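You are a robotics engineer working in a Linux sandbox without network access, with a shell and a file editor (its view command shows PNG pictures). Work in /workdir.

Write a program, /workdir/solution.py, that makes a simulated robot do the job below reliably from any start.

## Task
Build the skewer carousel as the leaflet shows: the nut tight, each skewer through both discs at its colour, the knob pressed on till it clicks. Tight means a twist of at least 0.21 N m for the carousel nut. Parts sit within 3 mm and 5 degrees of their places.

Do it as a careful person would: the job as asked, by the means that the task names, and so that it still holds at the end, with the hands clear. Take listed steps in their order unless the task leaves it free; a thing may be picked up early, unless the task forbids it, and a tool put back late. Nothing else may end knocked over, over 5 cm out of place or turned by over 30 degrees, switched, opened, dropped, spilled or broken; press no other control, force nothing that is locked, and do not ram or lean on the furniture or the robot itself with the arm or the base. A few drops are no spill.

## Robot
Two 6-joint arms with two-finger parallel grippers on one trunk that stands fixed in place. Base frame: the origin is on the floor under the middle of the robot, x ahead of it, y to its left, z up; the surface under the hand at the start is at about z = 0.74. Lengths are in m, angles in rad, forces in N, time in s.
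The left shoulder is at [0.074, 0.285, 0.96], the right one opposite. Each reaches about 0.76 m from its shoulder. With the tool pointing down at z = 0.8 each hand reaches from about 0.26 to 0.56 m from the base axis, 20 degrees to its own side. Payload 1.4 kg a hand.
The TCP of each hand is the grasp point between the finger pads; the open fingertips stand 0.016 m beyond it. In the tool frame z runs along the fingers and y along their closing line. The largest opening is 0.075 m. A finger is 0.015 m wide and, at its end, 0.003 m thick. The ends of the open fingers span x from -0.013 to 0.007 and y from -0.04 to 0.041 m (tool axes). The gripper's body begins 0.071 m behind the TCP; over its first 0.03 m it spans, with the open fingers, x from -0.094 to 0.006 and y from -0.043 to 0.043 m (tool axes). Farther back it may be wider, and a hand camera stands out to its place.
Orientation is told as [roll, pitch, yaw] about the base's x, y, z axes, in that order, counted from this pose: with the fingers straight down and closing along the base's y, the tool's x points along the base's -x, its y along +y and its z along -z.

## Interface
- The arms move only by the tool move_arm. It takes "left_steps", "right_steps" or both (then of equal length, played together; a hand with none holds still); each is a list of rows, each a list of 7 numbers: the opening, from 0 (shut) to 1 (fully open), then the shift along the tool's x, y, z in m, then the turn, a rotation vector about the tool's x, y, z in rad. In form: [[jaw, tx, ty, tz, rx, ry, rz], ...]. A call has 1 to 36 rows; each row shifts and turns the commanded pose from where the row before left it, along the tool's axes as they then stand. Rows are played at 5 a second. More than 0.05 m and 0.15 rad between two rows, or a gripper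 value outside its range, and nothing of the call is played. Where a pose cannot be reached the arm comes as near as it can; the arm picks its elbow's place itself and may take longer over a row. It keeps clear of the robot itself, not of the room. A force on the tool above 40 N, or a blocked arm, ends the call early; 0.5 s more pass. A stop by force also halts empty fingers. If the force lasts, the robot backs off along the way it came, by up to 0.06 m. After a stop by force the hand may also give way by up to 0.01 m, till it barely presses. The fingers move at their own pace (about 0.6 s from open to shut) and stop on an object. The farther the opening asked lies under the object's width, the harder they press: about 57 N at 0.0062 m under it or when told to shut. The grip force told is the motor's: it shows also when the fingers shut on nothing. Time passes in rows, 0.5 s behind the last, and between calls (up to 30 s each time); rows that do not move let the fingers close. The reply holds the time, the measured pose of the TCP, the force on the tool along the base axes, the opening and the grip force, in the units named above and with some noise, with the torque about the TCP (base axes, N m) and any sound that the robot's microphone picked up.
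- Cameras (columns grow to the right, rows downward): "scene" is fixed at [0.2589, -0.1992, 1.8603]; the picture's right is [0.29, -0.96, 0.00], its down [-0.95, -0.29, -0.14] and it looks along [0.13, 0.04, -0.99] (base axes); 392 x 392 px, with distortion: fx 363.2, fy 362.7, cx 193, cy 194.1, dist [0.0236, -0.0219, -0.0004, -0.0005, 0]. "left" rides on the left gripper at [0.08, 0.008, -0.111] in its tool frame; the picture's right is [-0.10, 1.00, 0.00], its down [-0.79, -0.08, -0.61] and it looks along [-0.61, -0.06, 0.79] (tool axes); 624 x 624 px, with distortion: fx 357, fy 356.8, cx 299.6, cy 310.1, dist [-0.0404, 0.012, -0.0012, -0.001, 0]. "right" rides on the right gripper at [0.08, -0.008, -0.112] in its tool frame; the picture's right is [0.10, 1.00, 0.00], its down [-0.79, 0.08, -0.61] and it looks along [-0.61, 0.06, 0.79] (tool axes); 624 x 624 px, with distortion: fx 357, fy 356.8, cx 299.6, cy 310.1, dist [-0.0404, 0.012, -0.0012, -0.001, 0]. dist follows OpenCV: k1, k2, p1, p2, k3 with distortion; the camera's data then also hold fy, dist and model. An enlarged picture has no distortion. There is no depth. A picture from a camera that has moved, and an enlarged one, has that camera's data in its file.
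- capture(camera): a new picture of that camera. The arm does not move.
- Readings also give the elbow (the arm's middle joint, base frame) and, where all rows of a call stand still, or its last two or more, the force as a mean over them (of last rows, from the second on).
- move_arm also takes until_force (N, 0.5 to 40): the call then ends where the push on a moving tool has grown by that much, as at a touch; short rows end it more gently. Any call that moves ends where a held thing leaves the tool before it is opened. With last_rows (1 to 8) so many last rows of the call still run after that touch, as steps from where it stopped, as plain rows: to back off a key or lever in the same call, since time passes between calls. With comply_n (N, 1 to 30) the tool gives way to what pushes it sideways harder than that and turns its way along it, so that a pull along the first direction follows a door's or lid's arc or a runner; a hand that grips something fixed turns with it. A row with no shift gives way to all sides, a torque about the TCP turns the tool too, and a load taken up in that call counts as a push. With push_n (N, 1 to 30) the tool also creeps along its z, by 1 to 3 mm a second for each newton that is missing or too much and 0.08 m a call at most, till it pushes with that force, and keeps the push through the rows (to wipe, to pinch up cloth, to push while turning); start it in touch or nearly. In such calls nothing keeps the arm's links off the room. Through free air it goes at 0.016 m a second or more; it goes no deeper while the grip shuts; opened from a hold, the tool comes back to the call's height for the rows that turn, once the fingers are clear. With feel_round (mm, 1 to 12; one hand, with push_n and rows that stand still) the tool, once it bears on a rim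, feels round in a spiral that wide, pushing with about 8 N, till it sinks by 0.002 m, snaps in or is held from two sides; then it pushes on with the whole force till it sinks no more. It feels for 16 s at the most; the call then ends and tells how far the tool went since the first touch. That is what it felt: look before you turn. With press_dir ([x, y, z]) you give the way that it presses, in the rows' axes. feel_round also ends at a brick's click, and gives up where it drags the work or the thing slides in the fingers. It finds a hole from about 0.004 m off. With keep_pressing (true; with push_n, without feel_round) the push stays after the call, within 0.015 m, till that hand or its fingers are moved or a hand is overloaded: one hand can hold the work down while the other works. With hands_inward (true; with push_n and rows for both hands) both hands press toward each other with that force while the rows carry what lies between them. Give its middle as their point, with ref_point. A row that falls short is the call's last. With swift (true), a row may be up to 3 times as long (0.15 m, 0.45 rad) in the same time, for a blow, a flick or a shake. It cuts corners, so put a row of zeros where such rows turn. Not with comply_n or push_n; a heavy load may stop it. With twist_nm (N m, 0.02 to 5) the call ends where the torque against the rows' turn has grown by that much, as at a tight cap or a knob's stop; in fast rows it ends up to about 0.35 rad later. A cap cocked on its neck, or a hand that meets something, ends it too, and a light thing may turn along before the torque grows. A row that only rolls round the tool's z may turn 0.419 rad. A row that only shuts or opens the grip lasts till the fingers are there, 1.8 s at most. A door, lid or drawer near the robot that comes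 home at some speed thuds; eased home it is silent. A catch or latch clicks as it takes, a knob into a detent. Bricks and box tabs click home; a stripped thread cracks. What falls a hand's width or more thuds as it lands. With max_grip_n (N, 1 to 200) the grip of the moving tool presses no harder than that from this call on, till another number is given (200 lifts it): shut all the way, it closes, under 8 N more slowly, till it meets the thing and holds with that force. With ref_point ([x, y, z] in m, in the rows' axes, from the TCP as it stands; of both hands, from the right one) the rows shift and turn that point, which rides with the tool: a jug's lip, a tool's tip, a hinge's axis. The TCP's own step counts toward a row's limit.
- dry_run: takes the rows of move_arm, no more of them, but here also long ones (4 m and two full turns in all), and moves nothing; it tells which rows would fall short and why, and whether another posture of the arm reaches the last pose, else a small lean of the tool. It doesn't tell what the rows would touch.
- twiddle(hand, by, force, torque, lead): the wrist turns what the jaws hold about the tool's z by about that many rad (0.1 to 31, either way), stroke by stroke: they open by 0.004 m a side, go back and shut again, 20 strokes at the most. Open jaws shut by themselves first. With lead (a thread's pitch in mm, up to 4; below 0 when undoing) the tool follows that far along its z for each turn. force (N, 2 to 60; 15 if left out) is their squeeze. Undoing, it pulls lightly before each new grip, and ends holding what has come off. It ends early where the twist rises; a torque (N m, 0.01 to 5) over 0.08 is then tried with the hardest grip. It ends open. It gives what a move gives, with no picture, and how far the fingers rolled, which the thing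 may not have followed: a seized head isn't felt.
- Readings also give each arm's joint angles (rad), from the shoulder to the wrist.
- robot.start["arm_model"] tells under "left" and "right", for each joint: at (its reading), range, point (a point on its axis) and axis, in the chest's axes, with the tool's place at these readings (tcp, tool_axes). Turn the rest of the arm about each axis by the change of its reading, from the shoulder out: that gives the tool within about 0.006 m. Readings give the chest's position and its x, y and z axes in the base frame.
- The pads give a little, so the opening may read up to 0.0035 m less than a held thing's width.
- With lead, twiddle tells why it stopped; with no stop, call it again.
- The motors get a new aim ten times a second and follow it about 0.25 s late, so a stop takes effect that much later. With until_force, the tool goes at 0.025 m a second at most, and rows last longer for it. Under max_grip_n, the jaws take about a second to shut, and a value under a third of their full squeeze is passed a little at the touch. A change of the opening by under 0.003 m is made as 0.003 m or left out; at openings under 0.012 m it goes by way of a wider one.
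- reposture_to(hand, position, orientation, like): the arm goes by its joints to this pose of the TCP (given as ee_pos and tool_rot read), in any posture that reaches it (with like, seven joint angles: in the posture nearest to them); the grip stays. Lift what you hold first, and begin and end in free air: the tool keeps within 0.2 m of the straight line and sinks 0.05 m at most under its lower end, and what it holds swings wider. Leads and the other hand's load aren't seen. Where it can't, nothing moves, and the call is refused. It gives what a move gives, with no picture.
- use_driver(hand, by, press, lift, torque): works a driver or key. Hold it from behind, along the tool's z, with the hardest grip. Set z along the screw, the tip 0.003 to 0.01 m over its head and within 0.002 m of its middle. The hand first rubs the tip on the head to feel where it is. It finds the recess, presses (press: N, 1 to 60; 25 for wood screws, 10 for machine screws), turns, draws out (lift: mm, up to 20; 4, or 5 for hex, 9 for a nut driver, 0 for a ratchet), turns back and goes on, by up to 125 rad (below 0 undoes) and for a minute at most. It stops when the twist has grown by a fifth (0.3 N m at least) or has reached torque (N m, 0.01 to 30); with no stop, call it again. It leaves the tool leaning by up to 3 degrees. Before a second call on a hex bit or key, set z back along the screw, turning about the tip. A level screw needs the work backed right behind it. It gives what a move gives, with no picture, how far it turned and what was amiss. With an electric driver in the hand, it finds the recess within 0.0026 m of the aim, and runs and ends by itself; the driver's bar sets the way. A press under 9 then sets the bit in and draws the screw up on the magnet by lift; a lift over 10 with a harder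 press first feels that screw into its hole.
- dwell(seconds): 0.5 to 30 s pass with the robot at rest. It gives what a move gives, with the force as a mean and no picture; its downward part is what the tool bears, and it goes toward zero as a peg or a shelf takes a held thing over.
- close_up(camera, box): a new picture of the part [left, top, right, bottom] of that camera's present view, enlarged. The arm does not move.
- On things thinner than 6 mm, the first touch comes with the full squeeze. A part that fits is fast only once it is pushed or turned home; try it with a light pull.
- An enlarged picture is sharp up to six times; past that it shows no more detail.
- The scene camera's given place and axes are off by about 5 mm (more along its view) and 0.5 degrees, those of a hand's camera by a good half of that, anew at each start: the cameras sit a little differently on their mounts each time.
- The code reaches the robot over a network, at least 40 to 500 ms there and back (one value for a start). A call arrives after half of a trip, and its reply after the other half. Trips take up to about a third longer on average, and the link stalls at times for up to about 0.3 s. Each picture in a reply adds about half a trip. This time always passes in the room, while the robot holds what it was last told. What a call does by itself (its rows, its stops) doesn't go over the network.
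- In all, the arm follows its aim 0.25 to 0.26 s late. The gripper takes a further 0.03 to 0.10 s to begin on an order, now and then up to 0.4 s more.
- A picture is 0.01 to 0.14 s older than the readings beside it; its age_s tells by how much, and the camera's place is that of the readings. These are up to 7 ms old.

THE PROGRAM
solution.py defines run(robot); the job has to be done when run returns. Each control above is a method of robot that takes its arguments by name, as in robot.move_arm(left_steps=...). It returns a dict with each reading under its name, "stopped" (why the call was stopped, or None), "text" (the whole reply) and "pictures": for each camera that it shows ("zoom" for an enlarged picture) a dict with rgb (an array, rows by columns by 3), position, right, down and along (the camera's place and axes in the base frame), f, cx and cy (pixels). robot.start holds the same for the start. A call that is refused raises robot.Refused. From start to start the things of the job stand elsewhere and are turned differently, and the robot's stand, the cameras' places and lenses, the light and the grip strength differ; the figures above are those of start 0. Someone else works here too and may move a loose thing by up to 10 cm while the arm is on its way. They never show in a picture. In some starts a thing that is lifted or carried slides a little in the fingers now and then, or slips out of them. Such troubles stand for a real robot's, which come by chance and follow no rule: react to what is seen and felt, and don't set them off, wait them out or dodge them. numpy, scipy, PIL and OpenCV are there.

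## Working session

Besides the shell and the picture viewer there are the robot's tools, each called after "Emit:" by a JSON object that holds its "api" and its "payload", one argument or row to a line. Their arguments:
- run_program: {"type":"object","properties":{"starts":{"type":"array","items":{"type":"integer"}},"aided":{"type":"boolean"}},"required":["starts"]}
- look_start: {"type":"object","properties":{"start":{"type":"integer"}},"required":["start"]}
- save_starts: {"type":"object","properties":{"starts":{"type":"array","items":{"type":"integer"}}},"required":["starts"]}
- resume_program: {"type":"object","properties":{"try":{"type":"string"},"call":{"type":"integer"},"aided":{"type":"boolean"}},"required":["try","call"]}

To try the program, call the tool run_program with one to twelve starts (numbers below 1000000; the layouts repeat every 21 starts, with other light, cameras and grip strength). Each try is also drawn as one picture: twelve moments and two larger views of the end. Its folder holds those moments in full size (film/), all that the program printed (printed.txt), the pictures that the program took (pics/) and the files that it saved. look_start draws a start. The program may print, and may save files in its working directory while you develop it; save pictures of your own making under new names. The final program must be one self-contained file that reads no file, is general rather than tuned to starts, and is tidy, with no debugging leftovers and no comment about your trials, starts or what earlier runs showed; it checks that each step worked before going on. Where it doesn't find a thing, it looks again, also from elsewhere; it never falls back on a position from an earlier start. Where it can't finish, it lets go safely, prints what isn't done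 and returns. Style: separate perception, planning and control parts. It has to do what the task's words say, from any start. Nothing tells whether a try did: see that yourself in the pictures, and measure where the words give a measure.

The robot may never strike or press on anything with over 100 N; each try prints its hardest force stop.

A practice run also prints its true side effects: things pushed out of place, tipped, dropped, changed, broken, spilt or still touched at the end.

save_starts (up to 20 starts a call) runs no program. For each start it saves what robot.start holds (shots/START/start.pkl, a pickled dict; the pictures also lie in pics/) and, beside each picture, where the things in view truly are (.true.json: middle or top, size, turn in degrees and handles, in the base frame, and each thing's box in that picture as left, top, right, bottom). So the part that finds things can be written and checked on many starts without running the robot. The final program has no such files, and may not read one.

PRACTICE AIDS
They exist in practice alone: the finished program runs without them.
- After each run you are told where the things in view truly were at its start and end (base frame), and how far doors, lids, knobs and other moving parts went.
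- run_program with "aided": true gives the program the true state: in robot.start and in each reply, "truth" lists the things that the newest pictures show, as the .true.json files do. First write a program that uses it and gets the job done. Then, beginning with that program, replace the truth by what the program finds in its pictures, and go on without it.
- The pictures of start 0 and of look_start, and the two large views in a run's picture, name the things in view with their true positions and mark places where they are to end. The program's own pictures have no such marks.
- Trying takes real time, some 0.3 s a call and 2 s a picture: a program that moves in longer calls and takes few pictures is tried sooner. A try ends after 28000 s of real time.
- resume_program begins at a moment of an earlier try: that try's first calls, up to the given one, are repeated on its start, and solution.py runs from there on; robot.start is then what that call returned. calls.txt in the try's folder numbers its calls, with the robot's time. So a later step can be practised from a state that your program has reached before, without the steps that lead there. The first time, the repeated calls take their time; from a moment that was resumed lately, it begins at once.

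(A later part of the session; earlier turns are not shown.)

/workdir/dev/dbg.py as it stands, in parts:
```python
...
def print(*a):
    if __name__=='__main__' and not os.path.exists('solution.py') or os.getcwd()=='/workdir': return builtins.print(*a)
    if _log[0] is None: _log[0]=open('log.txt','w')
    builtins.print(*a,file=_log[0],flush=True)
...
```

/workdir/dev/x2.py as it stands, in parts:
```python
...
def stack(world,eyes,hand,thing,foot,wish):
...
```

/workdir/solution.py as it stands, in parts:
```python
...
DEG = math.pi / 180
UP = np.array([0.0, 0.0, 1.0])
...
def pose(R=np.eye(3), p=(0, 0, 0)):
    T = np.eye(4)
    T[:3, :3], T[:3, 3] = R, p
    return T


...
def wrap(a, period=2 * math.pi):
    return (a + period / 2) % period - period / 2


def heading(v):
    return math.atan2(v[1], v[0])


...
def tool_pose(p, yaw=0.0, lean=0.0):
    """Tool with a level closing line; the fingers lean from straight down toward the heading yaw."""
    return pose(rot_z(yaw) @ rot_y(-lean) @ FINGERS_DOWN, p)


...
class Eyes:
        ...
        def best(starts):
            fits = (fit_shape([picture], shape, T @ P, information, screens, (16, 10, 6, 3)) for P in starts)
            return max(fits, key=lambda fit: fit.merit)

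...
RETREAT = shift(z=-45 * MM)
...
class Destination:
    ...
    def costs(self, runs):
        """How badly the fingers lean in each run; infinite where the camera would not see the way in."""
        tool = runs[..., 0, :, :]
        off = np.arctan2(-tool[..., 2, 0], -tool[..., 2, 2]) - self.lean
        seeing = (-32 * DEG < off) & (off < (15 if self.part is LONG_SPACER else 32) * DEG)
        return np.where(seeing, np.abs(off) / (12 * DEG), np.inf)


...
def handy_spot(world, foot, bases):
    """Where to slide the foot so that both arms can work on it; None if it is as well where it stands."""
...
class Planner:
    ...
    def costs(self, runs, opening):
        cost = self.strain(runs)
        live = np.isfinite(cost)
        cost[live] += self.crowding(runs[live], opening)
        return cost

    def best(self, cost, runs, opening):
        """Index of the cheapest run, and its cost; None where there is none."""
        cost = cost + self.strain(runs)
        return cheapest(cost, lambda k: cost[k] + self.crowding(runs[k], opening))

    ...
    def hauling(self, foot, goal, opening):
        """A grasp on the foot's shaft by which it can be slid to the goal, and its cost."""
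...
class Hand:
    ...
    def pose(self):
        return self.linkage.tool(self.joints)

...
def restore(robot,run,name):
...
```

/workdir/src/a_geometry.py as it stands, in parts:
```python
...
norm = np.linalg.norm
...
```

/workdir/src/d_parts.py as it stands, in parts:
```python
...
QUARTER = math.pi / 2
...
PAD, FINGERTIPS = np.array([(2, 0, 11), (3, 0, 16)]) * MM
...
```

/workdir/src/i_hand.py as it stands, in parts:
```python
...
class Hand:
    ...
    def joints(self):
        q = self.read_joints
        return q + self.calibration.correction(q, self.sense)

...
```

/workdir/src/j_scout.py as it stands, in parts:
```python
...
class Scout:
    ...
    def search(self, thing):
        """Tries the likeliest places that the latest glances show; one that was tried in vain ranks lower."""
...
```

View /workdir/runs/082_start3030/film.png

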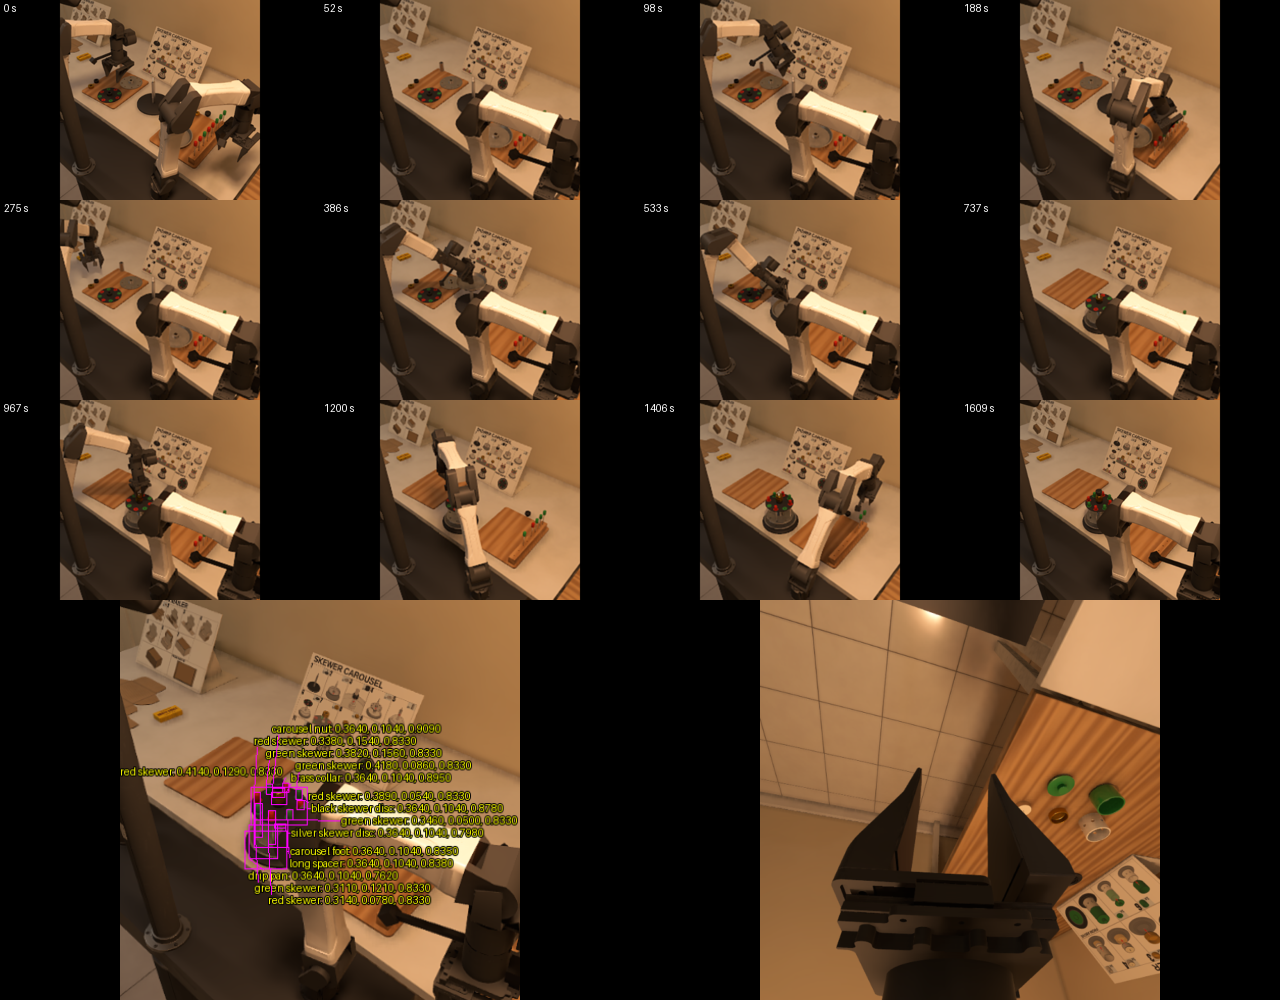

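```bash
cd /workdir; grep -n "haul\|DONE [0-4] \|Trouble\|look foot" runs/082_start3030/log.txt | cut -c1-190 | head -70; grep -n "def haul" -A42 src/k_handling.py
```

```text
22:  [4 c31 r] look foot 0.69 tilt 0.8 err [1.7 5.  1. ] yaw 4.0 true tilt 0 change [8.9 4.4 1.1] [-0.2 -0.8  3.6]
24:  [5 c33 r] look foot 0.77 tilt 0.3 err [-3.4  3.9 -0.6] yaw 1.0 true tilt 0 change [-1.  -1.  -0.5] [-0.1  0.3 -1.2]
26:  [6 c35 r] look foot 0.69 tilt 0.4 err [-2.9  5.2  1.6] yaw 2.9 true tilt 0 change [0.9 0.9 1.7] [ 0.3 -0.3  1.2]
29:  [7 c40 l] look foot 0.75 tilt 0.4 err [-2.9  4.4  1.5] yaw 2.5 true tilt 0 change [ 0.9 -0.3  1.6] [-0.3 -0.3  0.9]
154:DONE 1 find the parts call 118 t=316 real 230
155:haul left [508.5 154.3] [358.5  94.3]
157:  [59 c120 l] look foot 0.80 tilt 0.4 err [-4.5  7.5 -0.7] yaw 1.9 true tilt 0 change [-1.1  0.1 -0.5] [ 0.5  0.  -0.5]
158:    c127 l haul off [ 8.4  3.2 -0.4] rot 1.7 F [11.5  3.7  1.3] Mz -0.46 gap 14.1
159:    c128 l haul off [12.7  4.5  2.3] rot 3.0 F [6.9 3.6 0.9] Mz 0.22 gap 14.1
160:    c129 l haul off [17.6  3.2  4.5] rot 5.4 F [16.1  6.3  7.7] Mz -0.40 gap 14.5
161:    c130 l haul off [21.6  3.9  6.1] rot 7.4 F [19.5  9.  10.7] Mz -0.59 gap 14.6
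162:    c131 l haul off [27.   3.9  7.6] rot 8.8 F [22.8 11.1 16.6] Mz -0.84 gap 14.6
163:  [60 c138 l] look foot 0.55 tilt 0.3 err [-1.  -1.6 -4. ] yaw 1.9 true tilt 0 change [12.   2.5 -3.9] [0.2 0.1 1.2]
174:  [64 c154 l] look foot 0.79 tilt 0.4 err [-7.   7.   0.7] yaw 1.7 true tilt 0 change [-1.6  9.8  1.1] [-0.4  0.1  0.7]
242:  [70 c231 l] look foot 0.70 tilt 0.2 err [-7.5  7.7  0.8] yaw -1.5 true tilt 0 change [-2.9  4.9  1.1] [-0.   0.2 -0.6]
244:DONE 2 put the drip pan on call 232 t=437 real 310
245:haul left [496.5 153.3] [356.5  93.3]
247:  [72 c235 l] look foot 0.78 tilt 0.4 err [-5.9  6.  -0.2] yaw -0.6 true tilt 0 change [ 0.6  0.  -0.2] [-0.3  0.1  0.7]
248:    c240 l haul off [9.8 3.1 0.6] rot 2.0 F [11.7  3.  -0.1] Mz -0.40 gap 13.9
249:    c241 l haul off [14.8  4.   3. ] rot 3.1 F [13.1  5.   3.2] Mz -0.14 gap 14.1
250:    c242 l haul off [18.6  4.   7.6] rot 6.1 F [14.3  6.3  5.9] Mz -0.33 gap 14.1
251:    c243 l haul off [23.5  3.7  6.9] rot 7.6 F [19.5  9.8 11.8] Mz -0.51 gap 14.5
252:    c244 l haul off [28.7  4.2  8. ] rot 9.0 F [18.7 13.8 19.3] Mz -0.76 gap 14.6
253:  [73 c251 l] look foot 0.73 tilt 0.3 err [-6.8  4.9  1.3] yaw 1.4 true tilt 0 change [12.1  9.9  1.4] [-0.2  0.1  2.1]
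263:  [77 c265 l] look foot 0.66 tilt 0.2 err [-7.9  4.6  1.7] yaw 0.5 true tilt 0 change [0.1 1.  1.6] [0.  0.1 0.4]
274:  [79 c276 l] look foot 0.73 tilt 0.3 err [-8.4  3.2  0.3] yaw 0.7 true tilt 0 change [-0.6 -0.8  0.1] [-0.1  0.   0.4]
276:DONE 3 put the short spacer on call 277 t=496 real 349
277:haul left [489.4 158.4] [359.4  98.4]
279:  [81 c279 l] look foot 0.74 tilt 0.2 err [-7.4  4.6 -0.3] yaw 1.1 true tilt 0 change [ 1.4  0.4 -0.2] [-0.1 -0.   0.6]
280:    c287 l haul off [8.9 3.  0.5] rot 1.8 F [10.7  2.3  0. ] Mz -0.58 gap 14.3
281:    c288 l haul off [13.9  5.5  3. ] rot 3.6 F [14.1  6.  -1.8] Mz 0.14 gap 14.3
282:    c289 l haul off [17.   5.2  5.3] rot 4.8 F [15.9  7.5  6.3] Mz -0.23 gap 14.3
283:    c290 l haul off [21.3  4.6  7.2] rot 7.0 F [17.5 10.3 10.1] Mz -0.45 gap 14.5
284:    c291 l haul off [25.1  4.8  8.5] rot 8.6 F [20.2 13.  13. ] Mz -0.58 gap 14.5
286:Trouble at "put the silver disc on": stopped in row 6 (left hand): the force on the tool passed its limit at 40 N (the readings are from after the stop); the commanded pose is now the me
287:   at call 292 glide < haul < fetch_foot < install < attempt
288:haul left [431.8 130.3] [351.8  90.3]
290:  [82 c300 l] look foot 0.78 tilt 0.2 err [-7.5  3.6  1. ] yaw 0.3 true tilt 0 change [1.  0.6 1.1] [-0.2  0.  -0.6]
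291:    c306 l haul off [8.6 4.1 0.3] rot 1.5 F [ 9.7  4.1 -0.2] Mz -0.49 gap 14.1
292:    c307 l haul off [13.7  7.6  2.4] rot 4.2 F [ 8.   5.2 -1.1] Mz 0.18 gap 14.3
293:    c308 l haul off [18.4  5.5  4.4] rot 5.2 F [14.7 13.5  8.7] Mz -0.75 gap 14.6
294:    c309 l haul off [20.7  4.6  5.3] rot 6.2 F [18.  17.7 15.5] Mz -0.97 gap 14.8
295:  [83 c316 l] look foot 0.71 tilt 0.2 err [-6.8  3.6  1. ] yaw 2.4 true tilt 0 change [5.3 7.5 1.1] [-0.2  0.1  2. ]
305:  [87 c329 l] look foot 0.72 tilt 0.3 err [-6.5  2.2 -0.2] yaw -1.1 true tilt 0 change [ 0.4 -1.6 -0.2] [-0.2  0.1 -2.4]
316:  [89 c341 l] look foot 0.77 tilt 0.2 err [-7.2  3.   0.7] yaw 0.9 true tilt 0 change [-0.2 -0.   0.7] [-0.   0.   0.3]
318:DONE 4 put the silver disc on call 342 t=576 real 401
319:haul left [421.3 138. ] [351.3  98. ]
321:  [91 c344 l] look foot 0.77 tilt 0.1 err [-6.5  3.1  0.6] yaw 1.5 true tilt 0 change [ 1.  -0.6  0.6] [-0.1 -0.1  0.9]
322:    c348 l haul off [8.6 4.1 0.1] rot 1.4 F [10.   5.2  0.6] Mz -0.64 gap 14.3
323:    c349 l haul off [12.7  9.5  1.5] rot 5.0 F [ 7.7 10.7  0.6] Mz -0.03 gap 14.5
324:    c350 l haul off [19.4  6.4  6.4] rot 5.6 F [13.9 11.9  5.2] Mz -0.49 gap 14.6
325:    c351 l haul off [20.2  6.8  6.4] rot 7.0 F [16.3 17.4 11.7] Mz -0.70 gap 14.8
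326:    c352 l haul off [-9.8 -8.8 -0.1] rot 2.7 F [10.4  4.8  2.7] Mz 0.71 gap 13.8
327:    c353 l haul off [-1.9 -3.   0.3] rot 1.7 F [17.   2.2 -3.3] Mz -0.01 gap 13.9
328:    c354 l haul off [0.1 3.  0.3] rot 2.3 F [17.6  9.1  1.1] Mz -0.15 gap 13.9
329:  [92 c361 l] look foot 0.70 tilt 0.3 err [-7.1  1.9  1.1] yaw 1.5 true tilt 0 change [1.2 0.8 1.2] [-0.2  0.2  0.1]
340:  [96 c379 l] look foot 0.72 tilt 0.5 err [-7.3  1.7  1.1] yaw -0.8 true tilt 0 change [-0.2 -0.9  1.1] [-0.3  0.2 -2.3]
356:  [98 c399 l] look foot 0.74 tilt 0.4 err [-6.8  1.1  1.3] yaw -1.2 true tilt 0 change [-0.  -1.5  1.2] [-0.1  0.2 -2. ]
368:  [103 c417 l] look foot 0.69 tilt 0.5 err [-5.6  3.1  0.3] yaw -0.6 true tilt 0 change [ 2.  -0.2  0.2] [-0.3  0.1 -0.7]
381:  [105 c433 l] look foot 0.72 tilt 0.4 err [-7.2  1.6 -0. ] yaw -0.5 true tilt 0 change [-1.  -0.5 -0.1] [ 0.   0.1 -0.4]
393:  [110 c449 l] look foot 0.71 tilt 0.4 err [-5.9  2.1  0.8] yaw 0.3 true tilt 0 change [ 0.9 -0.7  0.8] [-0.2  0.1  0.6]
403:  [112 c461 l] look foot 0.78 tilt 0.4 err [-6.8  1.3  0.7] yaw -0.2 true tilt 0 change [-0.6 -0.9  0.7] [-0.1  0.1 -0.2]
416:  [117 c477 r] look foot 0.76 tilt 0.3 err [-5.9  2.4  2.3] yaw 0.2 true tilt 0 change [ 1.1 -0.2  2.3] [-0.1  0.   0.3]
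420:  [119 c485 r] look foot 0.75 tilt 0.3 err [-5.6  2.3  1.2] yaw 0.0 true tilt 0 change [ 1.1 -0.4  1.1] [-0.1 -0.1  0.1]
427:  [121 c494 r] look foot 0.77 tilt 0.3 err [-5.8  2.1  1. ] yaw -0.1 true tilt 0 change [ 0.6 -0.2  0.8] [ 0.1  0.  -0. ]
433:  [123 c501 l] look foot 0.76 tilt 0.4 err [-6.4  1.8  0.7] yaw -0.3 true tilt 0 change [-0.6 -0.2  0.6] [-0.1  0.1 -0.2]
459:  [125 c621 l] look foot 0.82 tilt 0.4 err [-6.7  2.2  1.3] yaw -0.8 true tilt 0 change [-0.5  0.3  1.2] [-0.   0.1 -0.7]
464:  [127 c625 l] look foot 0.72 tilt 0.3 err [-7.2  1.9 -0.6] yaw -0.8 true tilt 0 change [-1.  -0.4 -0.7] [-0.1  0.1  0. ]
477:  [132 c641 l] look foot 0.76 tilt 0.3 err [-6.9  2.8 -1.3] yaw -0.7 true tilt 0 change [-0.1  0.2 -1.4] [-0.1  0.   0.1]
482:  [134 c647 l] look foot 0.76 tilt 0.3 err [-7.   2.8 -1.2] yaw -0.6 true tilt 0 change [-0.2  0.5 -1.2] [-0.   0.   0.1]
324:    def haul(self, foot, goal):
325-        """Slides the foot over the table by its shaft."""
326-        opening = 0.05 if foot.riders else 0.04
327-        grasp, _, hand = min(((*hand.planner.hauling(foot, goal, opening), hand) for hand in self.hands),
328-                             key=lambda option: option[1])
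329-        if grasp is None:
330-            return
331-        print('haul', hand.side, foot.T[:2, 3] / MM, goal[:2, 3] / MM)  # DEBUG
332-        hand.opening = opening
333-        hand.travel(foot.T @ grasp @ RETREAT)
334-        seen = self.sight(hand, foot, 12 * MM)
335-        hand.settle(seen @ grasp @ shift(z=-0.035), within=2 * MM)
336-        hand.glide(seen @ grasp)
337-        hand.settle(seen @ grasp, within=1.5 * MM, tries=2)
338-        hand.set_jaws(0)
339-        start = hand.pose
340-        try:
341-            if hand.reading('finger_gap') < 6 * MM:
342-                raise Trouble('the fingers missed the shaft')
343-            for way in np.linspace(0, (goal - seen)[:2, 3], 2 + int(gap(goal, seen) / 0.012))[1:]:
344-                hand.glide(shift(*way) @ start, step=0.006)
345-                trace(hand, 'haul', shift(*way) @ start)  # DEBUG
346-                if norm(hand.reading('ft_force')) > 28 or gap(hand.pose, shift(*way) @ start) > 0.035:
347-                    break
348-            hand.relax()
349-            hand.relax()
350-        finally:
351-            moved = hand.pose @ inverse(start)
352-            spot = apply(moved @ seen, grasp[2, 3] * UP)
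353-            self.world.loosen(foot, upright([*spot[:2], TABLE], yaw_of(moved @ seen)), 5 * MM, 1.5 * DEG)
354-        self.leave(hand, opening)
355-        self.sight(hand, foot, 12 * MM, FOOT.detail)
356-
357-    def come_free(self):
358-        """Takes both hands off whatever they touch; a part that is still held stays in the fingers."""
359-        for hand in sorted(self.hands, key=lambda hand: hand.load is not None):
360-            hand.relax()
361-            if hand.load is not None and hand.grips(hand.load):
362-                self.lift(hand)
363-                continue
364-            if hand.load is not None:
365-                self.world.traces[hand.load] = hand.pose[:3, 3]
366-            if hand.load is not None or hand.opening == 0:
```

```bash
cd /workdir; cat > /tmp/h.py <<'EOF'
import glob,re,numpy as np
for f in sorted(glob.glob('runs/0[4-8]*_start*/log.txt')):
    L=open(f).read().split('\n'); out=[]; cur=None
    for l in L:
        if l.startswith('haul '):
            v=[float(x) for x in re.findall(r'-?\d+\.?\d*',l)]; cur=dict(side=l.split()[1][0],d=np.hypot(v[2]-v[0],v[3]-v[1]),F=[],off=[],x=v[0],y=v[1]); out.append(cur)
        m=re.search(r'haul off \[(.*?)\] rot (\S+) F \[(.*?)\]',l)
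        if m and cur: cur['F'].append(np.linalg.norm([float(x) for x in m[3].split()])); cur['off'].append(np.linalg.norm([float(x) for x in m[1].split()]))
    if out: print(f.split('/')[1],' | '.join('%s(%.0f,%.0f) d%.0f n%d/%d F%.0f off%.0f'%(c['side'],c['x'],c['y'],c['d'],len(c['F']),1+int(c['d']/12),max(c['F'],default=0),max(c['off'],default=0)) for c in out))
EOF
python3 - < /tmp/h.py
```

```text
042_start23 r(497,124) d141 n0/12 F0 off0 | r(424,104) d70 n0/6 F0 off0 | r(423,105) d70 n3/6 F17 off29
042_start24 r(437,-3) d50 n3/5 F15 off6
042_start26 l(486,24) d102 n3/9 F14 off8
042_start27 l(508,153) d162 n3/14 F34 off56
042_start53 r(422,-24) d36 n3/4 F12 off7
043_start23 r(501,137) d151 n3/13 F16 off32
043_start28 l(520,37) d136 n3/12 F14 off12
043_start29 r(426,-51) d57 n3/5 F12 off10
043_start31 l(411,-79) d61 n3/6 F16 off23
043_start34 l(497,-16) d110 n3/10 F15 off7
044_start23 r(501,137) d151 n3/13 F22 off37
045_start23 r(501,137) d151 n3/13 F20 off37
048_start23 r(501,137) d151 n13/13 F21 off18
051_start23 r(501,137) d151 n13/13 F20 off20
053_start42 l(457,-61) d102 n9/9 F19 off15
053_start44 r(501,138) d153 n13/13 F20 off18
053_start48 r(509,155) d162 n14/14 F19 off15
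053_start55 r(497,-16) d110 n10/10 F19 off21
057_start35 r(492,142) d143 n12/12 F20 off15
057_start37 r(491,49) d117 n10/10 F19 off15
057_start38 r(496,157) d152 n13/13 F17 off12
057_start39 r(475,89) d130 n11/11 F17 off11
057_start40 r(510,52) d143 n12/12 F18 off16
061_start1016 l(425,-52) d58 n5/5 F15 off9
061_start1024 r(492,46) d117 n10/10 F17 off12
061_start1025 r(496,157) d152 n13/13 F18 off10
061_start1034 r(488,25) d102 n9/9 F18 off18
061_start97 r(496,-16) d110 n10/10 F18 off19
063_start1034 r(487,26) d102 n9/9 F20 off18
063_start2107 r(519,36) d133 n12/12 F17 off15
064_start1034 l(489,28) d102 n0/9 F0 off0
064_start2107 l(519,35) d133 n12/12 F16 off8
064_start23 r(500,137) d151 n13/13 F20 off19
065_start1034 r(487,26) d102 n9/9 F20 off18
065_start2107 l(519,36) d133 n12/12 F16 off6
065_start23 r(500,137) d151 n13/13 F19 off16
065_start37 r(490,50) d117 n10/10 F16 off11
066_start1034 r(488,25) d102 n9/9 F18 off19
066_start2107 l(520,36) d133 n12/12 F16 off8
066_start23 r(502,136) d151 n13/13 F19 off16
066_start37 r(491,49) d117 n10/10 F17 off12
066_start97 r(497,-16) d110 n10/10 F20 off22
068_start2107 l(519,36) d133 n12/12 F14 off8
068_start23 r(501,137) d151 n13/13 F19 off15
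068_start35 r(491,142) d143 n12/12 F19 off20
068_start38 r(495,157) d152 n13/13 F17 off10
068_start44 r(434,121) d81 n7/7 F21 off19
071_start1034 r(487,25) d102 n9/9 F19 off17
071_start2107 l(519,35) d133 n12/12 F16 off8
071_start23 r(501,139) d153 n13/13 F18 off13
071_start37 r(491,49) d117 n10/10 F18 off13
071_start44 r(503,138) d151 n13/13 F20 off16
072_start1034 r(487,25) d102 n9/9 F18 off15
072_start2107 l(519,36) d133 n12/12 F16 off7
072_start23 r(500,137) d141 n12/12 F19 off16
072_start35 r(492,140) d143 n12/12 F18 off16
072_start44 r(452,117) d100 n9/9 F18 off22
073_start1034 r(487,25) d102 n9/9 F20 off19
073_start2107 r(519,36) d133 n12/12 F17 off9
073_start23 r(501,136) d151 n13/13 F21 off19
073_start35 r(491,140) d143 n12/12 F20 off20
073_start44 r(503,138) d153 n13/13 F20 off20
078_start3001 r(444,44) d82 n7/7 F16 off11
078_start3004 l(456,-22) d73 n7/7 F15 off14
078_start3007 r(470,-13) d81 n7/7 F13 off6
078_start3010 r(519,36) d133 n12/12 F18 off15
078_start3013 l(411,-79) d61 n6/6 F17 off17
079_start3016 r(497,-17) d110 n10/10 F19 off23
079_start3018 r(426,40) d61 n6/6 F15 off17
079_start3020 r(496,155) d152 n13/13 F17 off12
079_start3023 r(438,117) d100 n9/9 F16 off9
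081_start3024 l(456,-62) d102 n9/9 F18 off16
081_start3026 r(501,139) d153 n13/13 F19 off17
081_start3027 l(436,-4) d50 n5/5 F18 off18
081_start3029 r(488,26) d102 n9/9 F19 off15
081_start3030 l(566,107) d206 n16/18 F29 off22 | r(433,31) d50 n5/5 F13 off7
082_start3030 l(508,154) d162 n5/14 F30 off28 | l(496,153) d152 n5/13 F30 off30 | l(489,158) d143 n5/12 F27 off27 | l(432,130) d89 n4/8 F30 off22 | l(421,138) d81 n7/7 F27 off22
082_start3032 l(424,-51) d57 n5/5 F15 off10
082_start3033 l(548,-10) d160 n14/14 F17 off5
082_start3035 l(425,-24) d45 n4/4 F15 off11
082_start3038 r(492,141) d143 n12/12 F19 off18
```

```bash
cd /workdir; cat > /tmp/hs2.py <<'EOF'
from solution import *
import glob,os,sys
for d in sorted(glob.glob('runs/0[6-8]*_start*')):
    if not os.path.exists(d+'/cp_1.pkl'): continue
    try: job=restore(None,os.path.basename(d),1)
    except Exception as e: continue
    g=handy_spot(job.world,job.foot,np.array([h.linkage.base for h in job.hands]))
    if g is None: continue
    s=''
    for h in job.hands:
        t,c=h.planner.hauling(job.foot,g,0.04)
        if t is None: s+=' | %s none'%h.side[0]; continue
        T=job.foot.T@t; q=h.linkage.joints(T)
        pull=heading(job.foot.T[:3,3]-g[:3,3])
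        s+=' | %s c%.1f z%.0f lean %.0f yaw-pull %.0f q%s'%(h.side[0],c,t[2,3]*1000,np.arccos(-T[2,2])/DEG,wrap((heading(T[:3,2])-pull)/DEG,360),np.round(q[3:],1))
    print(os.path.basename(d),(job.foot.T[:2,3]*1000).round(),s)
EOF
python3 - < /tmp/hs2.py; sed -n 1,188p src/i_hand.py
```

```text
061_start1016 [425. -52.]  | l c4.9 z94 lean 55 yaw-pull -53 q[-0.1 -0.7 -0.6] | r c5.7 z114 lean 45 yaw-pull 37 q[ 0.  -0.4 -0.5]
061_start1024 [492.  46.]  | l c5.3 z104 lean 50 yaw-pull -22 q[-0.1  0.5  0.4] | r c5.1 z94 lean 55 yaw-pull 68 q[0.3 0.8 0.8]
061_start1025 [496. 157.]  | l c5.7 z94 lean 55 yaw-pull -112 q[ 0.7 -1.  -1.4] | r c4.9 z94 lean 55 yaw-pull 68 q[0.5 0.7 0.7]
061_start1034 [488.  25.]  | l c5.2 z94 lean 55 yaw-pull -101 q[ 0.4 -0.9 -1. ] | r c5.2 z94 lean 55 yaw-pull 79 q[0.3 0.8 0.9]
061_start97 [495. -16.]  | l c5.2 z94 lean 55 yaw-pull -87 q[ 0.4 -0.9 -0.9] | r c5.2 z94 lean 55 yaw-pull 93 q[0.3 0.9 0.9]
063_start1034 [487.  26.]  | l c5.2 z94 lean 55 yaw-pull -101 q[ 0.3 -0.9 -1. ] | r c5.2 z94 lean 55 yaw-pull 80 q[0.3 0.8 0.9]
063_start2107 [519.  36.]  | l c5.1 z94 lean 55 yaw-pull -16 q[-0.2  0.5  0.4] | r c5.1 z94 lean 55 yaw-pull 74 q[0.3 0.8 0.8]
066_start1034 [488.  25.]  | l c5.2 z94 lean 55 yaw-pull -101 q[ 0.4 -0.9 -1. ] | r c5.2 z94 lean 55 yaw-pull 80 q[0.3 0.8 0.9]
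066_start2107 [520.  36.]  | l c4.9 z94 lean 55 yaw-pull -16 q[-0.2  0.5  0.4] | r c5.1 z94 lean 55 yaw-pull -16 q[ 0.1 -0.6 -0.6]
066_start23 [502. 136.]  | l c5.5 z94 lean 55 yaw-pull -91 q[ 0.5 -0.9 -1.2] | r c5.1 z93 lean 60 yaw-pull 89 q[0.4 0.9 0.7]
066_start37 [491.  49.]  | l c5.3 z104 lean 50 yaw-pull -21 q[-0.1  0.5  0.4] | r c5.1 z94 lean 55 yaw-pull 69 q[0.3 0.8 0.8]
066_start97 [497. -16.]  | l c5.2 z94 lean 55 yaw-pull -87 q[ 0.4 -0.9 -0.9] | r c5.2 z94 lean 55 yaw-pull 93 q[0.3 0.8 0.9]
068_start2107 [519.  36.]  | l c5.0 z94 lean 55 yaw-pull -16 q[-0.2  0.5  0.4] | r c5.1 z94 lean 55 yaw-pull 74 q[0.3 0.8 0.8]
068_start23 [501. 137.]  | l c5.5 z94 lean 55 yaw-pull -92 q[ 0.5 -0.9 -1.2] | r c5.0 z94 lean 55 yaw-pull 88 q[0.6 0.8 0.8]
068_start35 [491. 142.]  | l c5.5 z94 lean 55 yaw-pull -95 q[ 0.5 -0.9 -1.2] | r c5.0 z94 lean 55 yaw-pull 85 q[0.6 0.8 0.8]
068_start38 [495. 157.]  | l c5.7 z94 lean 55 yaw-pull -112 q[ 0.7 -1.  -1.4] | r c4.9 z94 lean 55 yaw-pull 68 q[0.5 0.7 0.7]
068_start44 [434. 121.]  | l c5.4 z94 lean 55 yaw-pull -91 q[ 0.3 -0.9 -1.1] | r c5.0 z94 lean 55 yaw-pull 89 q[0.2 0.8 0.7]
078_start3001 [444.  44.]  | l c5.4 z94 lean 55 yaw-pull -107 q[ 0.3 -0.9 -1.1] | r c5.0 z94 lean 55 yaw-pull 74 q[0.1 0.7 0.7]
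078_start3004 [456. -22.]  | l c5.1 z94 lean 55 yaw-pull -71 q[ 0.1 -0.8 -0.8] | r c5.3 z104 lean 50 yaw-pull 19 q[-0.1 -0.5 -0.5]
078_start3007 [470. -13.]  | l c5.0 z94 lean 55 yaw-pull 11 q[-0.   0.7  0.6] | r c4.8 z94 lean 55 yaw-pull 11 q[-0.2 -0.5 -0.4]
078_start3010 [519.  36.]  | l c5.1 z94 lean 55 yaw-pull -16 q[-0.2  0.5  0.4] | r c5.1 z94 lean 55 yaw-pull 74 q[0.3 0.8 0.8]
078_start3013 [411. -79.]  | l c4.9 z94 lean 55 yaw-pull -81 q[ 0.  -0.7 -0.7] | r c5.4 z94 lean 55 yaw-pull 99 q[0.2 0.9 1.1]
079_start3016 [497. -17.]  | l c5.2 z94 lean 55 yaw-pull -87 q[ 0.4 -0.9 -0.9] | r c5.2 z94 lean 55 yaw-pull 93 q[0.3 0.8 0.9]
079_start3018 [426.  40.]  | l c5.2 z94 lean 55 yaw-pull -96 q[ 0.1 -0.8 -0.9] | r c5.1 z94 lean 55 yaw-pull 84 q[0.2 0.8 0.8]
079_start3020 [496. 155.]  | l c5.7 z94 lean 55 yaw-pull -112 q[ 0.7 -1.  -1.4] | r c4.9 z94 lean 55 yaw-pull 68 q[0.4 0.7 0.7]
079_start3023 [438. 117.]  | l c5.6 z94 lean 55 yaw-pull -128 q[ 0.5 -0.9 -1.3] | r c4.9 z94 lean 55 yaw-pull 52 q[0.1 0.7 0.6]
081_start3024 [456. -62.]  | l c5.0 z94 lean 55 yaw-pull -77 q[ 0.1 -0.7 -0.7] | r c5.4 z94 lean 55 yaw-pull 103 q[0.4 0.9 1.1]
081_start3026 [501. 139.]  | l c5.5 z94 lean 55 yaw-pull -95 q[ 0.5 -0.9 -1.2] | r c5.1 z93 lean 60 yaw-pull 85 q[0.4 0.9 0.7]
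081_start3027 [436.  -4.]  | l c5.1 z93 lean 60 yaw-pull -86 q[-0.1 -0.8 -0.7] | r c5.3 z104 lean 50 yaw-pull 4 q[-0.  -0.5 -0.5]
081_start3029 [488.  26.]  | l c5.2 z94 lean 55 yaw-pull -100 q[ 0.3 -0.9 -1. ] | r c5.2 z94 lean 55 yaw-pull 80 q[0.3 0.8 0.9]
081_start3030 [566. 107.]  | l c5.4 z94 lean 55 yaw-pull -83 q[ 0.6 -0.9 -1.1] | r c6.3 z114 lean 50 yaw-pull 6 q[ 0.5 -0.5 -0.5]
082_start3030 [508. 154.]  | l c5.5 z94 lean 55 yaw-pull -104 q[ 0.5 -0.9 -1.2] | r c5.5 z93 lean 60 yaw-pull 76 q[0.6 0.9 0.8]
082_start3032 [424. -51.]  | l c4.9 z94 lean 55 yaw-pull -39 q[-0.1 -0.7 -0.6] | r c5.3 z104 lean 50 yaw-pull 51 q[-0.2 -0.5 -0.4]
082_start3033 [548.  -9.]  | l c5.0 z94 lean 55 yaw-pull -6 q[-0.1  0.4  0.3] | r c5.0 z94 lean 55 yaw-pull 85 q[0.3 0.8 0.8]
082_start3035 [425. -24.]  | l c5.1 z94 lean 55 yaw-pull -62 q[ 0.1 -0.8 -0.8] | r c5.4 z104 lean 50 yaw-pull 28 q[-0.  -0.6 -0.6]
082_start3038 [492. 141.]  | l c5.5 z94 lean 55 yaw-pull -95 q[ 0.5 -0.9 -1.2] | r c5.0 z94 lean 55 yaw-pull 85 q[0.6 0.8 0.8]


# ======================================================================================
# Control: one hand
# ======================================================================================

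class Trouble(Exception):
    """A step did not go as planned."""


class Hand:
    """Moves one arm to true poses, allowing for what its readings miss.

    command: the joint angles that the robot aims at. sure: whether these are known; a stop shifts them.
    """

    PLAY = 0.0025

    def __init__(self, robot, side, world):
        self.robot, self.side = robot, side
        self.calibration, self.planner = world.calibrations[side], Planner(world, side)
        self.linkage = self.calibration.linkage
        self.reply, self.sense = robot.start, np.zeros(6)
        self.command, self.sure = self.read_joints, True
        self.opening = min(self.reading('finger_gap'), FULL_OPENING)
        self.load = self.hold = self.partner = None
        self.heard = ''

    def reading(self, name):
        return self.reply[self.side + '_' + name]

    @property
    def read_joints(self):
        return self.linkage.joints(read_pose(self.reply, self.side))

    @property
    def joints(self):
        q = self.read_joints
        return q + self.calibration.correction(q, self.sense)

    @property
    def pose(self):
        return self.linkage.tool(self.joints)

    @property
    def camera(self):
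        return self.pose @ self.calibration.lens

    def solids(self):
        load = [] if self.load is None else [(self.load, self.pose @ self.hold)]
        return arm_solids(self.linkage, self.joints, self.reading('finger_gap')) + load

    def grips(self, part):
        return any(-3.5 * MM < self.reading('finger_gap') - width < 1.5 * MM for width in part.widths)

    def send(self, commands, **options):
        """Plays commanded joint angles as rows; tells why the robot stopped, if it did."""
        jaw = float(np.clip(self.opening / FULL_OPENING, 0, 1))
        dense, last = [], self.command
        for q in commands:
            d = difference(*self.linkage.tool(np.array([last, q])))
            dense += list(np.linspace(last, q, 2 + int(max(norm(d[:3]) / 0.045, norm(d[3:]) / 0.14)))[1:])
            last = q
        for first in range(0, len(dense), 36):
            path = np.array([self.command] + dense[first:first + 36])
            poses, before = self.linkage.tool(path), self.read_joints
            rows = [[jaw, *difference(a, b).tolist()] for a, b in zip(poses, poses[1:])]
            self.reply = self.robot.move_arm(**{self.side + '_steps': rows}, **options)
            self.heard += str(self.reply.get('heard') or '')
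            stopped = self.reply['stopped'] or ('out of reach' if 'hand out of reach' in self.reply['text'] else None)
            passed = [] if stopped else list(path[1:-1] + before - path[0])
            for step in np.diff([before] + passed + [self.read_joints], axis=0):
                self.sense = np.clip(self.sense + step / self.PLAY, -1, 1)
            self.command = self.read_joints if stopped else path[-1]
            if stopped:
                self.sure = False
                return stopped
        return None

    def reassure(self):
        """Tells the robot anew what to aim at, so that a long move ends where it should."""
        T = self.linkage.tool(self.command)
        angles = Rotation.from_matrix(T[:3, :3] @ FINGERS_DOWN).as_euler('xyz')
        try:
            self.reply = self.robot.reposture_to(hand=self.side, position=T[:3, 3].tolist(),
                                                 orientation=angles.tolist(), like=self.reading('joint angles'))
            self.sure = not self.reply['stopped']
        except self.robot.Refused:
            print('REPOSTURE REFUSED', sys.exc_info()[1])  # DEBUG
            self.sure = False

    def commands(self, path, keep=True):
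        """What to command for a path of true joint angles. With keep, the present lead over the arm stays."""
        lead, sense, last, commands = self.command - self.read_joints, self.sense, self.joints, []
        for k, q in enumerate(path):
            sense, last = np.clip(sense + (q - last) / self.PLAY, -1, 1), q
            share = 1 if keep else 1 - (k + 1) / len(path)
            commands.append(q - self.calibration.correction(q, sense) + share * lead)
        return commands

    def follow(self, path, keep=True, **options):
        return self.send(self.commands(path, keep), **options)

    def slide(self, goal, step=0.012, **options):
        """Moves the tool along a straight line; tells why the robot stopped, if it did."""
        start = self.pose
        d = difference(start, goal)
        count = 1 + int(max(norm(d[:3]) / step, norm(d[3:]) / 0.08))
        path = self.linkage.joints(np.array([blend(start, goal, (k + 1) / count) for k in range(count)]))
        if self.linkage.margin(path).min() < -0.03:
            raise Trouble('out of reach')
        return self.follow(path, **options)

    def glide(self, goal, **options):
        """A slide through free air."""
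        stopped = self.slide(goal, **options)
        if stopped:
            raise Trouble(stopped)

    def sink(self, goal, force, step=4 * MM):
        """Slides to the goal or until something holds out against that force; tells how far it stays short.
        The joints' own friction can stop it too, so it goes on as long as that gets it on."""
        way = unit(apply(goal, PAD) - apply(self.pose, PAD))

        def short():
            return (apply(goal, PAD) - apply(self.pose, PAD)) @ way

        for k in range(7):
            before = short()
            stopped = self.slide(goal, step, until_force=force + 2 * min(k, 2))
            trace(self, 'sink', goal)  # DEBUG
            if stopped and 'as was asked' not in stopped:
                raise Trouble(stopped)
            if -way @ self.reading('ft_force') > force + 2:
                self.relax()
                break
            if short() < 1.5 * MM or (k and before - short() < 1.2 * MM):
                break
        return short()

    def rest(self):
        if gap(self.pose, self.planner.rest()) > 0.03:
            self.travel(self.planner.rest(), alone=False)

    def travel(self, goal, alone=True):
        """Goes to a pose by a free route; with alone, the other hand first gets out of the way."""
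        if alone:
            self.partner.rest()
        if not self.sure:
            self.reassure()
        q = self.linkage.joints(goal)
        load = None if self.load is None else apply(self.hold, self.load.points)
        opening = max(self.opening, self.reading('finger_gap'))
        planner = self.planner.beside(self.partner.solids())
        way = planner.route(self.joints, q, opening, load) if self.linkage.margin(q) > 0 else None
        if way is None:
            raise Trouble('no free route')
        path = []
        for a, b in zip(way, way[1:]):
            share = np.linspace(0, 1, 1 + len(self.planner.leg(a, b, 0.035 if load is None else 0.025)))[1:, None]
            path += list(a + (b - a) * (share + share ** 2 * (3 - 2 * share)) / 2)
        if load is not None: X = (self.linkage.tool(np.array(path)) @ self.hold)[:, :3, 3] / MM; print('ROUTE', self.load.name, 'nodes', len(way), 'rows', len(path), 'from', X[0], 'to', X[-1], 'min x %.0f max z %.0f' % (X[:, 0].min(), X[:, 2].max()))  # DEBUG
        stopped = self.follow(path, keep=False)
        trace(self, 'travel', goal)  # DEBUG
        if stopped or gap(self.pose, goal) > 0.02:
            self.command, self.sure = self.read_joints, False
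            raise Trouble(stopped or 'the arm fell short')

    def settle(self, goal, point=PAD, within=0.8 * MM, tries=4):
        """Corrects the pose until a point of the tool frame is where the goal has it."""
        for k in range(tries):
            now = self.pose
            if norm(apply(now, point) - apply(goal, point)) < within and norm(difference(now, goal)[3:]) < 0.01:
                return
            self.glide(blend(now, goal, 0.7 if k else 1.0))

    def set_jaws(self, opening, **options):
        self.opening = opening
        self.send([self.command] * 2, **options)

    def relax(self):
        """Lets the command go to where the arm is, so that nothing is pushed."""
        self.send([self.read_joints])

    def let_go(self, opening):
        self.relax()
        self.set_jaws(opening)
        self.load = None
```

```bash
cd /workdir; grep -n "FOOT = " -B3 -A12 src/d_parts.py; cat > /tmp/hs3.py <<'EOF'
from solution import *
import glob,os,sys
def hauling(self, foot, goal, opening, k):
    grid = list(itertools.product(np.arange(0.03, 0.175, 0.01), [k], np.arange(25, 71, 5) * DEG))
    tools = np.array([tool_pose(z * UP, k * QUARTER, lean) @ pose(p=-PAD * [1, 0, 0.3]) for z, k, lean in grid])
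    runs = np.stack([tools, tools @ RETREAT], 1)
    cost = np.array(grid)[:, 0] / 0.02 + self.costs(goal @ runs, opening)
    choice, cost = self.best(cost, foot.T @ runs, opening)
    return (None if choice is None else tools[choice]), cost
for d in ['082_start3030','081_start3030','082_start3038','082_start3033','082_start3032','081_start3029','081_start3024','079_start3020','079_start3016','078_start3013','079_start3023']:
    job=restore(None,d,1)
    g=handy_spot(job.world,job.foot,np.array([h.linkage.base for h in job.hands]))
    if g is None: continue
    s=''
    for h in job.hands:
      for k in range(4):
        t,c=hauling(h.planner,job.foot,g,0.04,k)
        if t is None: continue
        T=job.foot.T@t; q=h.linkage.joints(T)
        pull=heading(job.foot.T[:3,3]-g[:3,3])
        s+=' | %s c%.1f z%.0f lean %.0f y-p %.0f'%(h.side[0],c,t[2,3]*1000,np.arccos(-T[2,2])/DEG,wrap((heading(T[:3,2])-pull)/DEG,360))
    print(os.path.basename(d),(job.foot.T[:2,3]*1000).round(),s)
EOF
python3 - < /tmp/hs3.py; grep -n "def sight" -A22 src/k_handling.py;  grep -n "def leave" -A16 src/k_handling.py
```

```text
90-    return part
91-
92-
93:FOOT = Part('foot', 'black',
94-            Shape([(0, 0, ''), (94, 0, 'e'), (94, 8, 'e'), (90, 12, 'c'), (6.4, 12, ''), (6.4, 153.2, ''),
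95-                   (3.8, 160, 's'), (3.8, 188.3, ''), (2.9, 189.8, 'e'), (0, 189.8, '')],
96-                  bar=[(6.75, 12), (6.75, 153.2), (4.1, 159.9)]),
97-            [(0, 94, 0, 12), (0, 8.5, 0, 158), (0, 4, 0, 190)], (6.75, 8, 153), detail=(135, 192))
98-PAN = Part('drip pan', 'steel',
99-           Shape([(0, 0, ''), (71, 0, 'es'), (79.5, 14, ''), (83, 14, 'e'), (83, 16, 'e'), (77.8, 16, 'e'),
100-                  (69, 3, 'e'), (16, 3, 'es'), (16, 20, 'e'), (0, 20, '')], square(20)),
101-           [(0, 72, 0, 3), (70, 83, 0, 16), (0, 16, 0, 20)], (16, 3, 20), 12)
102-SHORT_SPACER = sleeve('short spacer', 'black', 15, 16, 32)
103-SILVER_DISC = disc('silver disc', 'steel', eight_holes(4, 4.25), 48)
104-LONG_SPACER = sleeve('long spacer', 'steel', 14, 60, 68)
105-BLACK_DISC = disc('black disc', 'black', eight_holes(4.4, 3.0) + eight_holes(4.4, 11.6), 128)
082_start3030 [508. 154.]  | l c5.8 z114 lean 45 y-p -15 | l c3.7 z53 lean 60 y-p -104 | r c6.3 z114 lean 50 y-p -15 | r c3.8 z63 lean 60 y-p 76
081_start3030 [566. 107.]  | l c5.8 z114 lean 45 y-p 6 | l c3.6 z53 lean 60 y-p -83 | r c6.3 z114 lean 50 y-p 6
082_start3038 [492. 141.]  | l c5.8 z114 lean 45 y-p -5 | l c3.7 z53 lean 60 y-p -95 | r c6.0 z114 lean 45 y-p -5 | r c3.6 z63 lean 60 y-p 85
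082_start3033 [548.  -9.]  | l c3.3 z53 lean 60 y-p -6 | l c4.2 z53 lean 60 y-p -96 | r c3.7 z53 lean 60 y-p -6 | r c3.6 z63 lean 60 y-p 85
082_start3032 [424. -51.]  | l c5.6 z104 lean 50 y-p 51 | l c3.2 z53 lean 60 y-p -39 | r c5.3 z104 lean 50 y-p 51 | r c7.6 z144 lean 25 y-p 141
081_start3029 [488.  26.]  | l c3.5 z43 lean 60 y-p -10 | l c3.3 z53 lean 60 y-p -100 | r c3.5 z43 lean 60 y-p -10 | r c4.2 z73 lean 60 y-p 80
081_start3024 [456. -62.]  | l c6.0 z114 lean 45 y-p 13 | l c3.3 z53 lean 60 y-p -77 | r c5.8 z114 lean 45 y-p 13 | r c3.6 z53 lean 60 y-p 103
079_start3020 [496. 155.]  | l c5.7 z114 lean 45 y-p -22 | l c4.0 z53 lean 60 y-p -112 | r c7.0 z114 lean 50 y-p -22 | r c3.4 z63 lean 60 y-p 68
079_start3016 [497. -17.]  | l c3.8 z43 lean 60 y-p 3 | l c3.8 z63 lean 60 y-p -87 | r c3.9 z43 lean 60 y-p 3 | r c3.7 z63 lean 60 y-p 93
078_start3013 [411. -79.]  | l c6.1 z114 lean 45 y-p 9 | l c3.1 z53 lean 60 y-p -81 | r c5.8 z114 lean 45 y-p 9 | r c3.9 z53 lean 60 y-p 99
079_start3023 [438. 117.]  | l c5.8 z114 lean 45 y-p -38 | l c3.8 z53 lean 60 y-p -128 | r c6.1 z114 lean 45 y-p -38 | r c3.8 z63 lean 60 y-p 52
29:    def sight(self, hand, thing, slack=6 * MM, detail=()):
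30-        """The thing's pose as this hand sees it now."""
31-        if not self.eyes.look(hand, thing, slack, detail):
32-            self.lost = thing
33-            raise Trouble(f'the {thing.part.name} is not where it was')
34-        return self.world.as_seen(thing)
35-
36-    def grip(self, hand, thing, grasp, in_air=False):
37-        """Closes a hand on a thing, and returns how the thing then sits in it."""
38-        def short_of(T, distance):
39-            return T @ grasp @ shift(z=-distance) if in_air else backed(T @ grasp, [distance])[0]
40-
41-        hand.opening = jaw_room(thing.part)
42-        hand.travel(short_of(thing.T, HOVER), alone=not in_air)
43-        hand.glide(short_of(self.sight(hand, thing, 15 * MM), 25 * MM))
44-        seen = self.sight(hand, thing)
45-        hand.settle(short_of(seen, 20 * MM), within=MM)
46-        blocked = hand.sink(seen @ grasp, 11) > 3 * MM
47-        if not blocked:
48-            hand.settle(seen @ grasp, within=MM, tries=2)
49-            hold = inverse(hand.pose) @ seen
50-            hand.set_jaws(0)
51-            trace(hand, 'shut', seen @ grasp)  # DEBUG
319:    def leave(self, hand, opening):
320-        """Opens the fingers and draws them back."""
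321-        hand.let_go(opening)
322-        hand.glide(hand.pose @ RETREAT)
323-
324-    def haul(self, foot, goal):
325-        """Slides the foot over the table by its shaft."""
326-        opening = 0.05 if foot.riders else 0.04
327-        grasp, _, hand = min(((*hand.planner.hauling(foot, goal, opening), hand) for hand in self.hands),
328-                             key=lambda option: option[1])
329-        if grasp is None:
330-            return
331-        print('haul', hand.side, foot.T[:2, 3] / MM, goal[:2, 3] / MM)  # DEBUG
332-        hand.opening = opening
333-        hand.travel(foot.T @ grasp @ RETREAT)
334-        seen = self.sight(hand, foot, 12 * MM)
335-        hand.settle(seen @ grasp @ shift(z=-0.035), within=2 * MM)
```

```bash
cd /workdir; sed -n 80,140p dev/dbg.py; cat dev/build.py; sed -n 75,190p src/l_job.py
```

```text
    if robot: robot.n=n
    state.foot.set_riders(state.foot.riders)
    state.handling.__dict__.setdefault('lost',None)
    for h in state.hands: h.planner.__dict__.setdefault('misses',[]); h.planner.__dict__.setdefault('stand_front',0.173); h.calibration.__dict__.setdefault('gain',1.0)
    return state
RESUME=None
def run(robot):
    job=restore(robot,*RESUME) if RESUME else Job(Counted(robot))
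    try: job.run()
    except Stop: print('STOPPED')
    except Exception: print(traceback.format_exc())
    builtins.print('steps done',job.done,'fails',_fails[0],'calls',job.robot.n,'real %.0f cpu %.0f MB %.0f'%(time.time()-_t0,time.process_time(),__import__('resource').getrusage(0).ru_maxrss/1000))
import sys,glob,os,re
s=''.join(open(f).read() for f in sorted(glob.glob('/workdir/src/[a-z]_*.py')))
if sys.argv[1:]==['final']: s=''.join(l for l in s.splitlines(True) if '# DEBUG' not in l)
else: s+='\n\n'+open('/workdir/dev/dbg.py').read()+'\n'+'\n'.join(sys.argv[1:])+'\n'
compile(s,'s','exec'); open('/workdir/solution.py','w').write(s)
        try:
            T = self.inspect(part, destination.place @ shift(z=home), destination.entry - home, hand)
        finally:
            self.foot.set_riders(riders)
        if T is None:
            destination.seen = None
            raise Trouble(f'the {part.name} is not at its place')
        height = difference(destination.place, T)[2]
        if height > home + (4 if part.square else 8) * MM or (part.square and tilt_of(T) > 6 * DEG):
            self.world.things.append(Thing(part, self.foot.T @ T))
            raise Trouble(f'the {part.name} sits too high')
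        self.foot.set_riders(riders + [(part, destination.place @ shift(z=height if part is NUT else home))])

    def install(self, part):
        handling, hand = self.handling, None
        self.fetch_foot()
        destination = self.destination = self.destination or Destination(part, self.foot, self.place_for(part))
        stuck = self.stuck(destination)
        if handling.holder is not None or stuck or destination.seen is None:
            hand = handling.holder or handling.pick_up(stuck or self.scout.need(part), destination)
            hand = handling.make_ready(hand, destination)
            handling.put_in(hand, destination)
        self.confirm(destination, hand)
        self.destination = None

    def measure_nut(self, hand=None):
        """Finds how high the nut sits."""
        T = self.inspect(NUT, shift(z=NUT.seat), THREAD_TOP + 8 * MM - NUT.seat, hand)
        if T is None:
            raise Trouble('the nut is not seen on the shaft')
        self.foot.set_riders(self.foot.riders[:-1] + [(NUT, shift(z=T[2, 3]))])
        return T[2, 3]

    def tighten(self):
        self.fetch_foot()
        seat = self.foot.T @ shift(z=NUT.seat)
        grasp, span, cost, hand = min(((*hand.planner.sweep(seat), hand) for hand in self.hands), key=lambda o: o[2])
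        if np.isinf(cost):
            raise Trouble('no hand can turn the nut')
        print('sweep', hand.side, 'span %.0f lean %.0f cost %.1f' % (span / DEG, math.atan2(-grasp[2, 0], -grasp[2, 2]) / DEG, cost))  # DEBUG
        hand.opening = jaw_room(NUT)
        hand.travel(seat @ pose(rot_z(-span / 2)) @ grasp @ RETREAT)
        seen = self.handling.sight(hand, self.foot, 8 * MM, FOOT.detail)
        T = self.eyes.look_at_rider(hand, self.foot, NUT, shift(z=NUT.seat), THREAD_TOP + 8 * MM - NUT.seat)
        screwing = Screwing(hand, seen, grasp, span, (self.foot.riders[-1][1] if T is None else T)[2, 3])
        hand.settle(screwing.tool(span / 2) @ shift(z=-0.025), within=1.5 * MM)
        hand.glide(screwing.tool(span / 2))
        try:
            screwing.swing_back()
            twist = screwing.run()
        finally:
            self.foot.set_riders(self.foot.riders[:-1] + [(NUT, shift(z=screwing.height))])
            self.world.loosen(self.foot, None, 2 * MM, 3 * DEG)
        self.handling.leave(hand, jaw_room(NUT))
        if self.measure_nut(hand) > NUT.seat + 2.5 * MM:
            raise Trouble('the nut binds above its seat')
        print(f'The nut is tight: {twist:.2f} N m.')

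    def find_holes(self):
        """Measures how the lower disc is turned against the upper one."""
        self.scout.need(FOOT)
        T = self.inspect(SILVER_DISC, shift(z=SILVER_DISC.seat), 0.0)
        self.lower_yaw = 0.0 if T is None else yaw_of(T)

    def press_knob(self):
        if not self.handling.clicked:
            self.fetch_foot()
            self.handling.press(self.foot, KNOB.seat + KNOB.shape.height)
        if not self.handling.clicked:
            raise Trouble('the knob does not click')

    def attempt(self, name, step, *arguments):
        """Tells whether the step could be done."""
        for k in range(self.ATTEMPTS):
            try:
                if k:
                    self.handling.recover()
                if k in (3, 6) and self.handling.holder is not None:
                    self.destination.seen = None
                    self.handling.put_down(self.handling.holder)
                step(*arguments)
                return True
            except (Trouble, self.robot.Refused, ValueError) as trouble:
                print(f'Trouble at "{name}": {trouble}')
                failed(self)  # DEBUG
        return False

    def withdraw(self):
        """Sets down what is still held and takes both hands away."""
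        if self.handling.holder is not None:
            self.handling.put_down(self.handling.holder)
        for hand in sorted(self.hands, key=lambda hand: -gap(hand.pose, hand.planner.rest())):
            hand.rest()

    def run(self):
        steps = self.steps()
        while self.done < len(steps) and self.attempt(*steps[self.done]):
            self.done += 1
            progress(self, steps[self.done - 1][0])  # DEBUG
        if self.done < len(steps):
            self.attempt('come free', self.handling.come_free)
        self.attempt('withdraw', self.withdraw)
        left = [step[0] for step in steps[self.done:]]
        print('Not done: ' + '; '.join(left) if left else 'The carousel is built.')


def run(robot):
    Job(robot).run()
```

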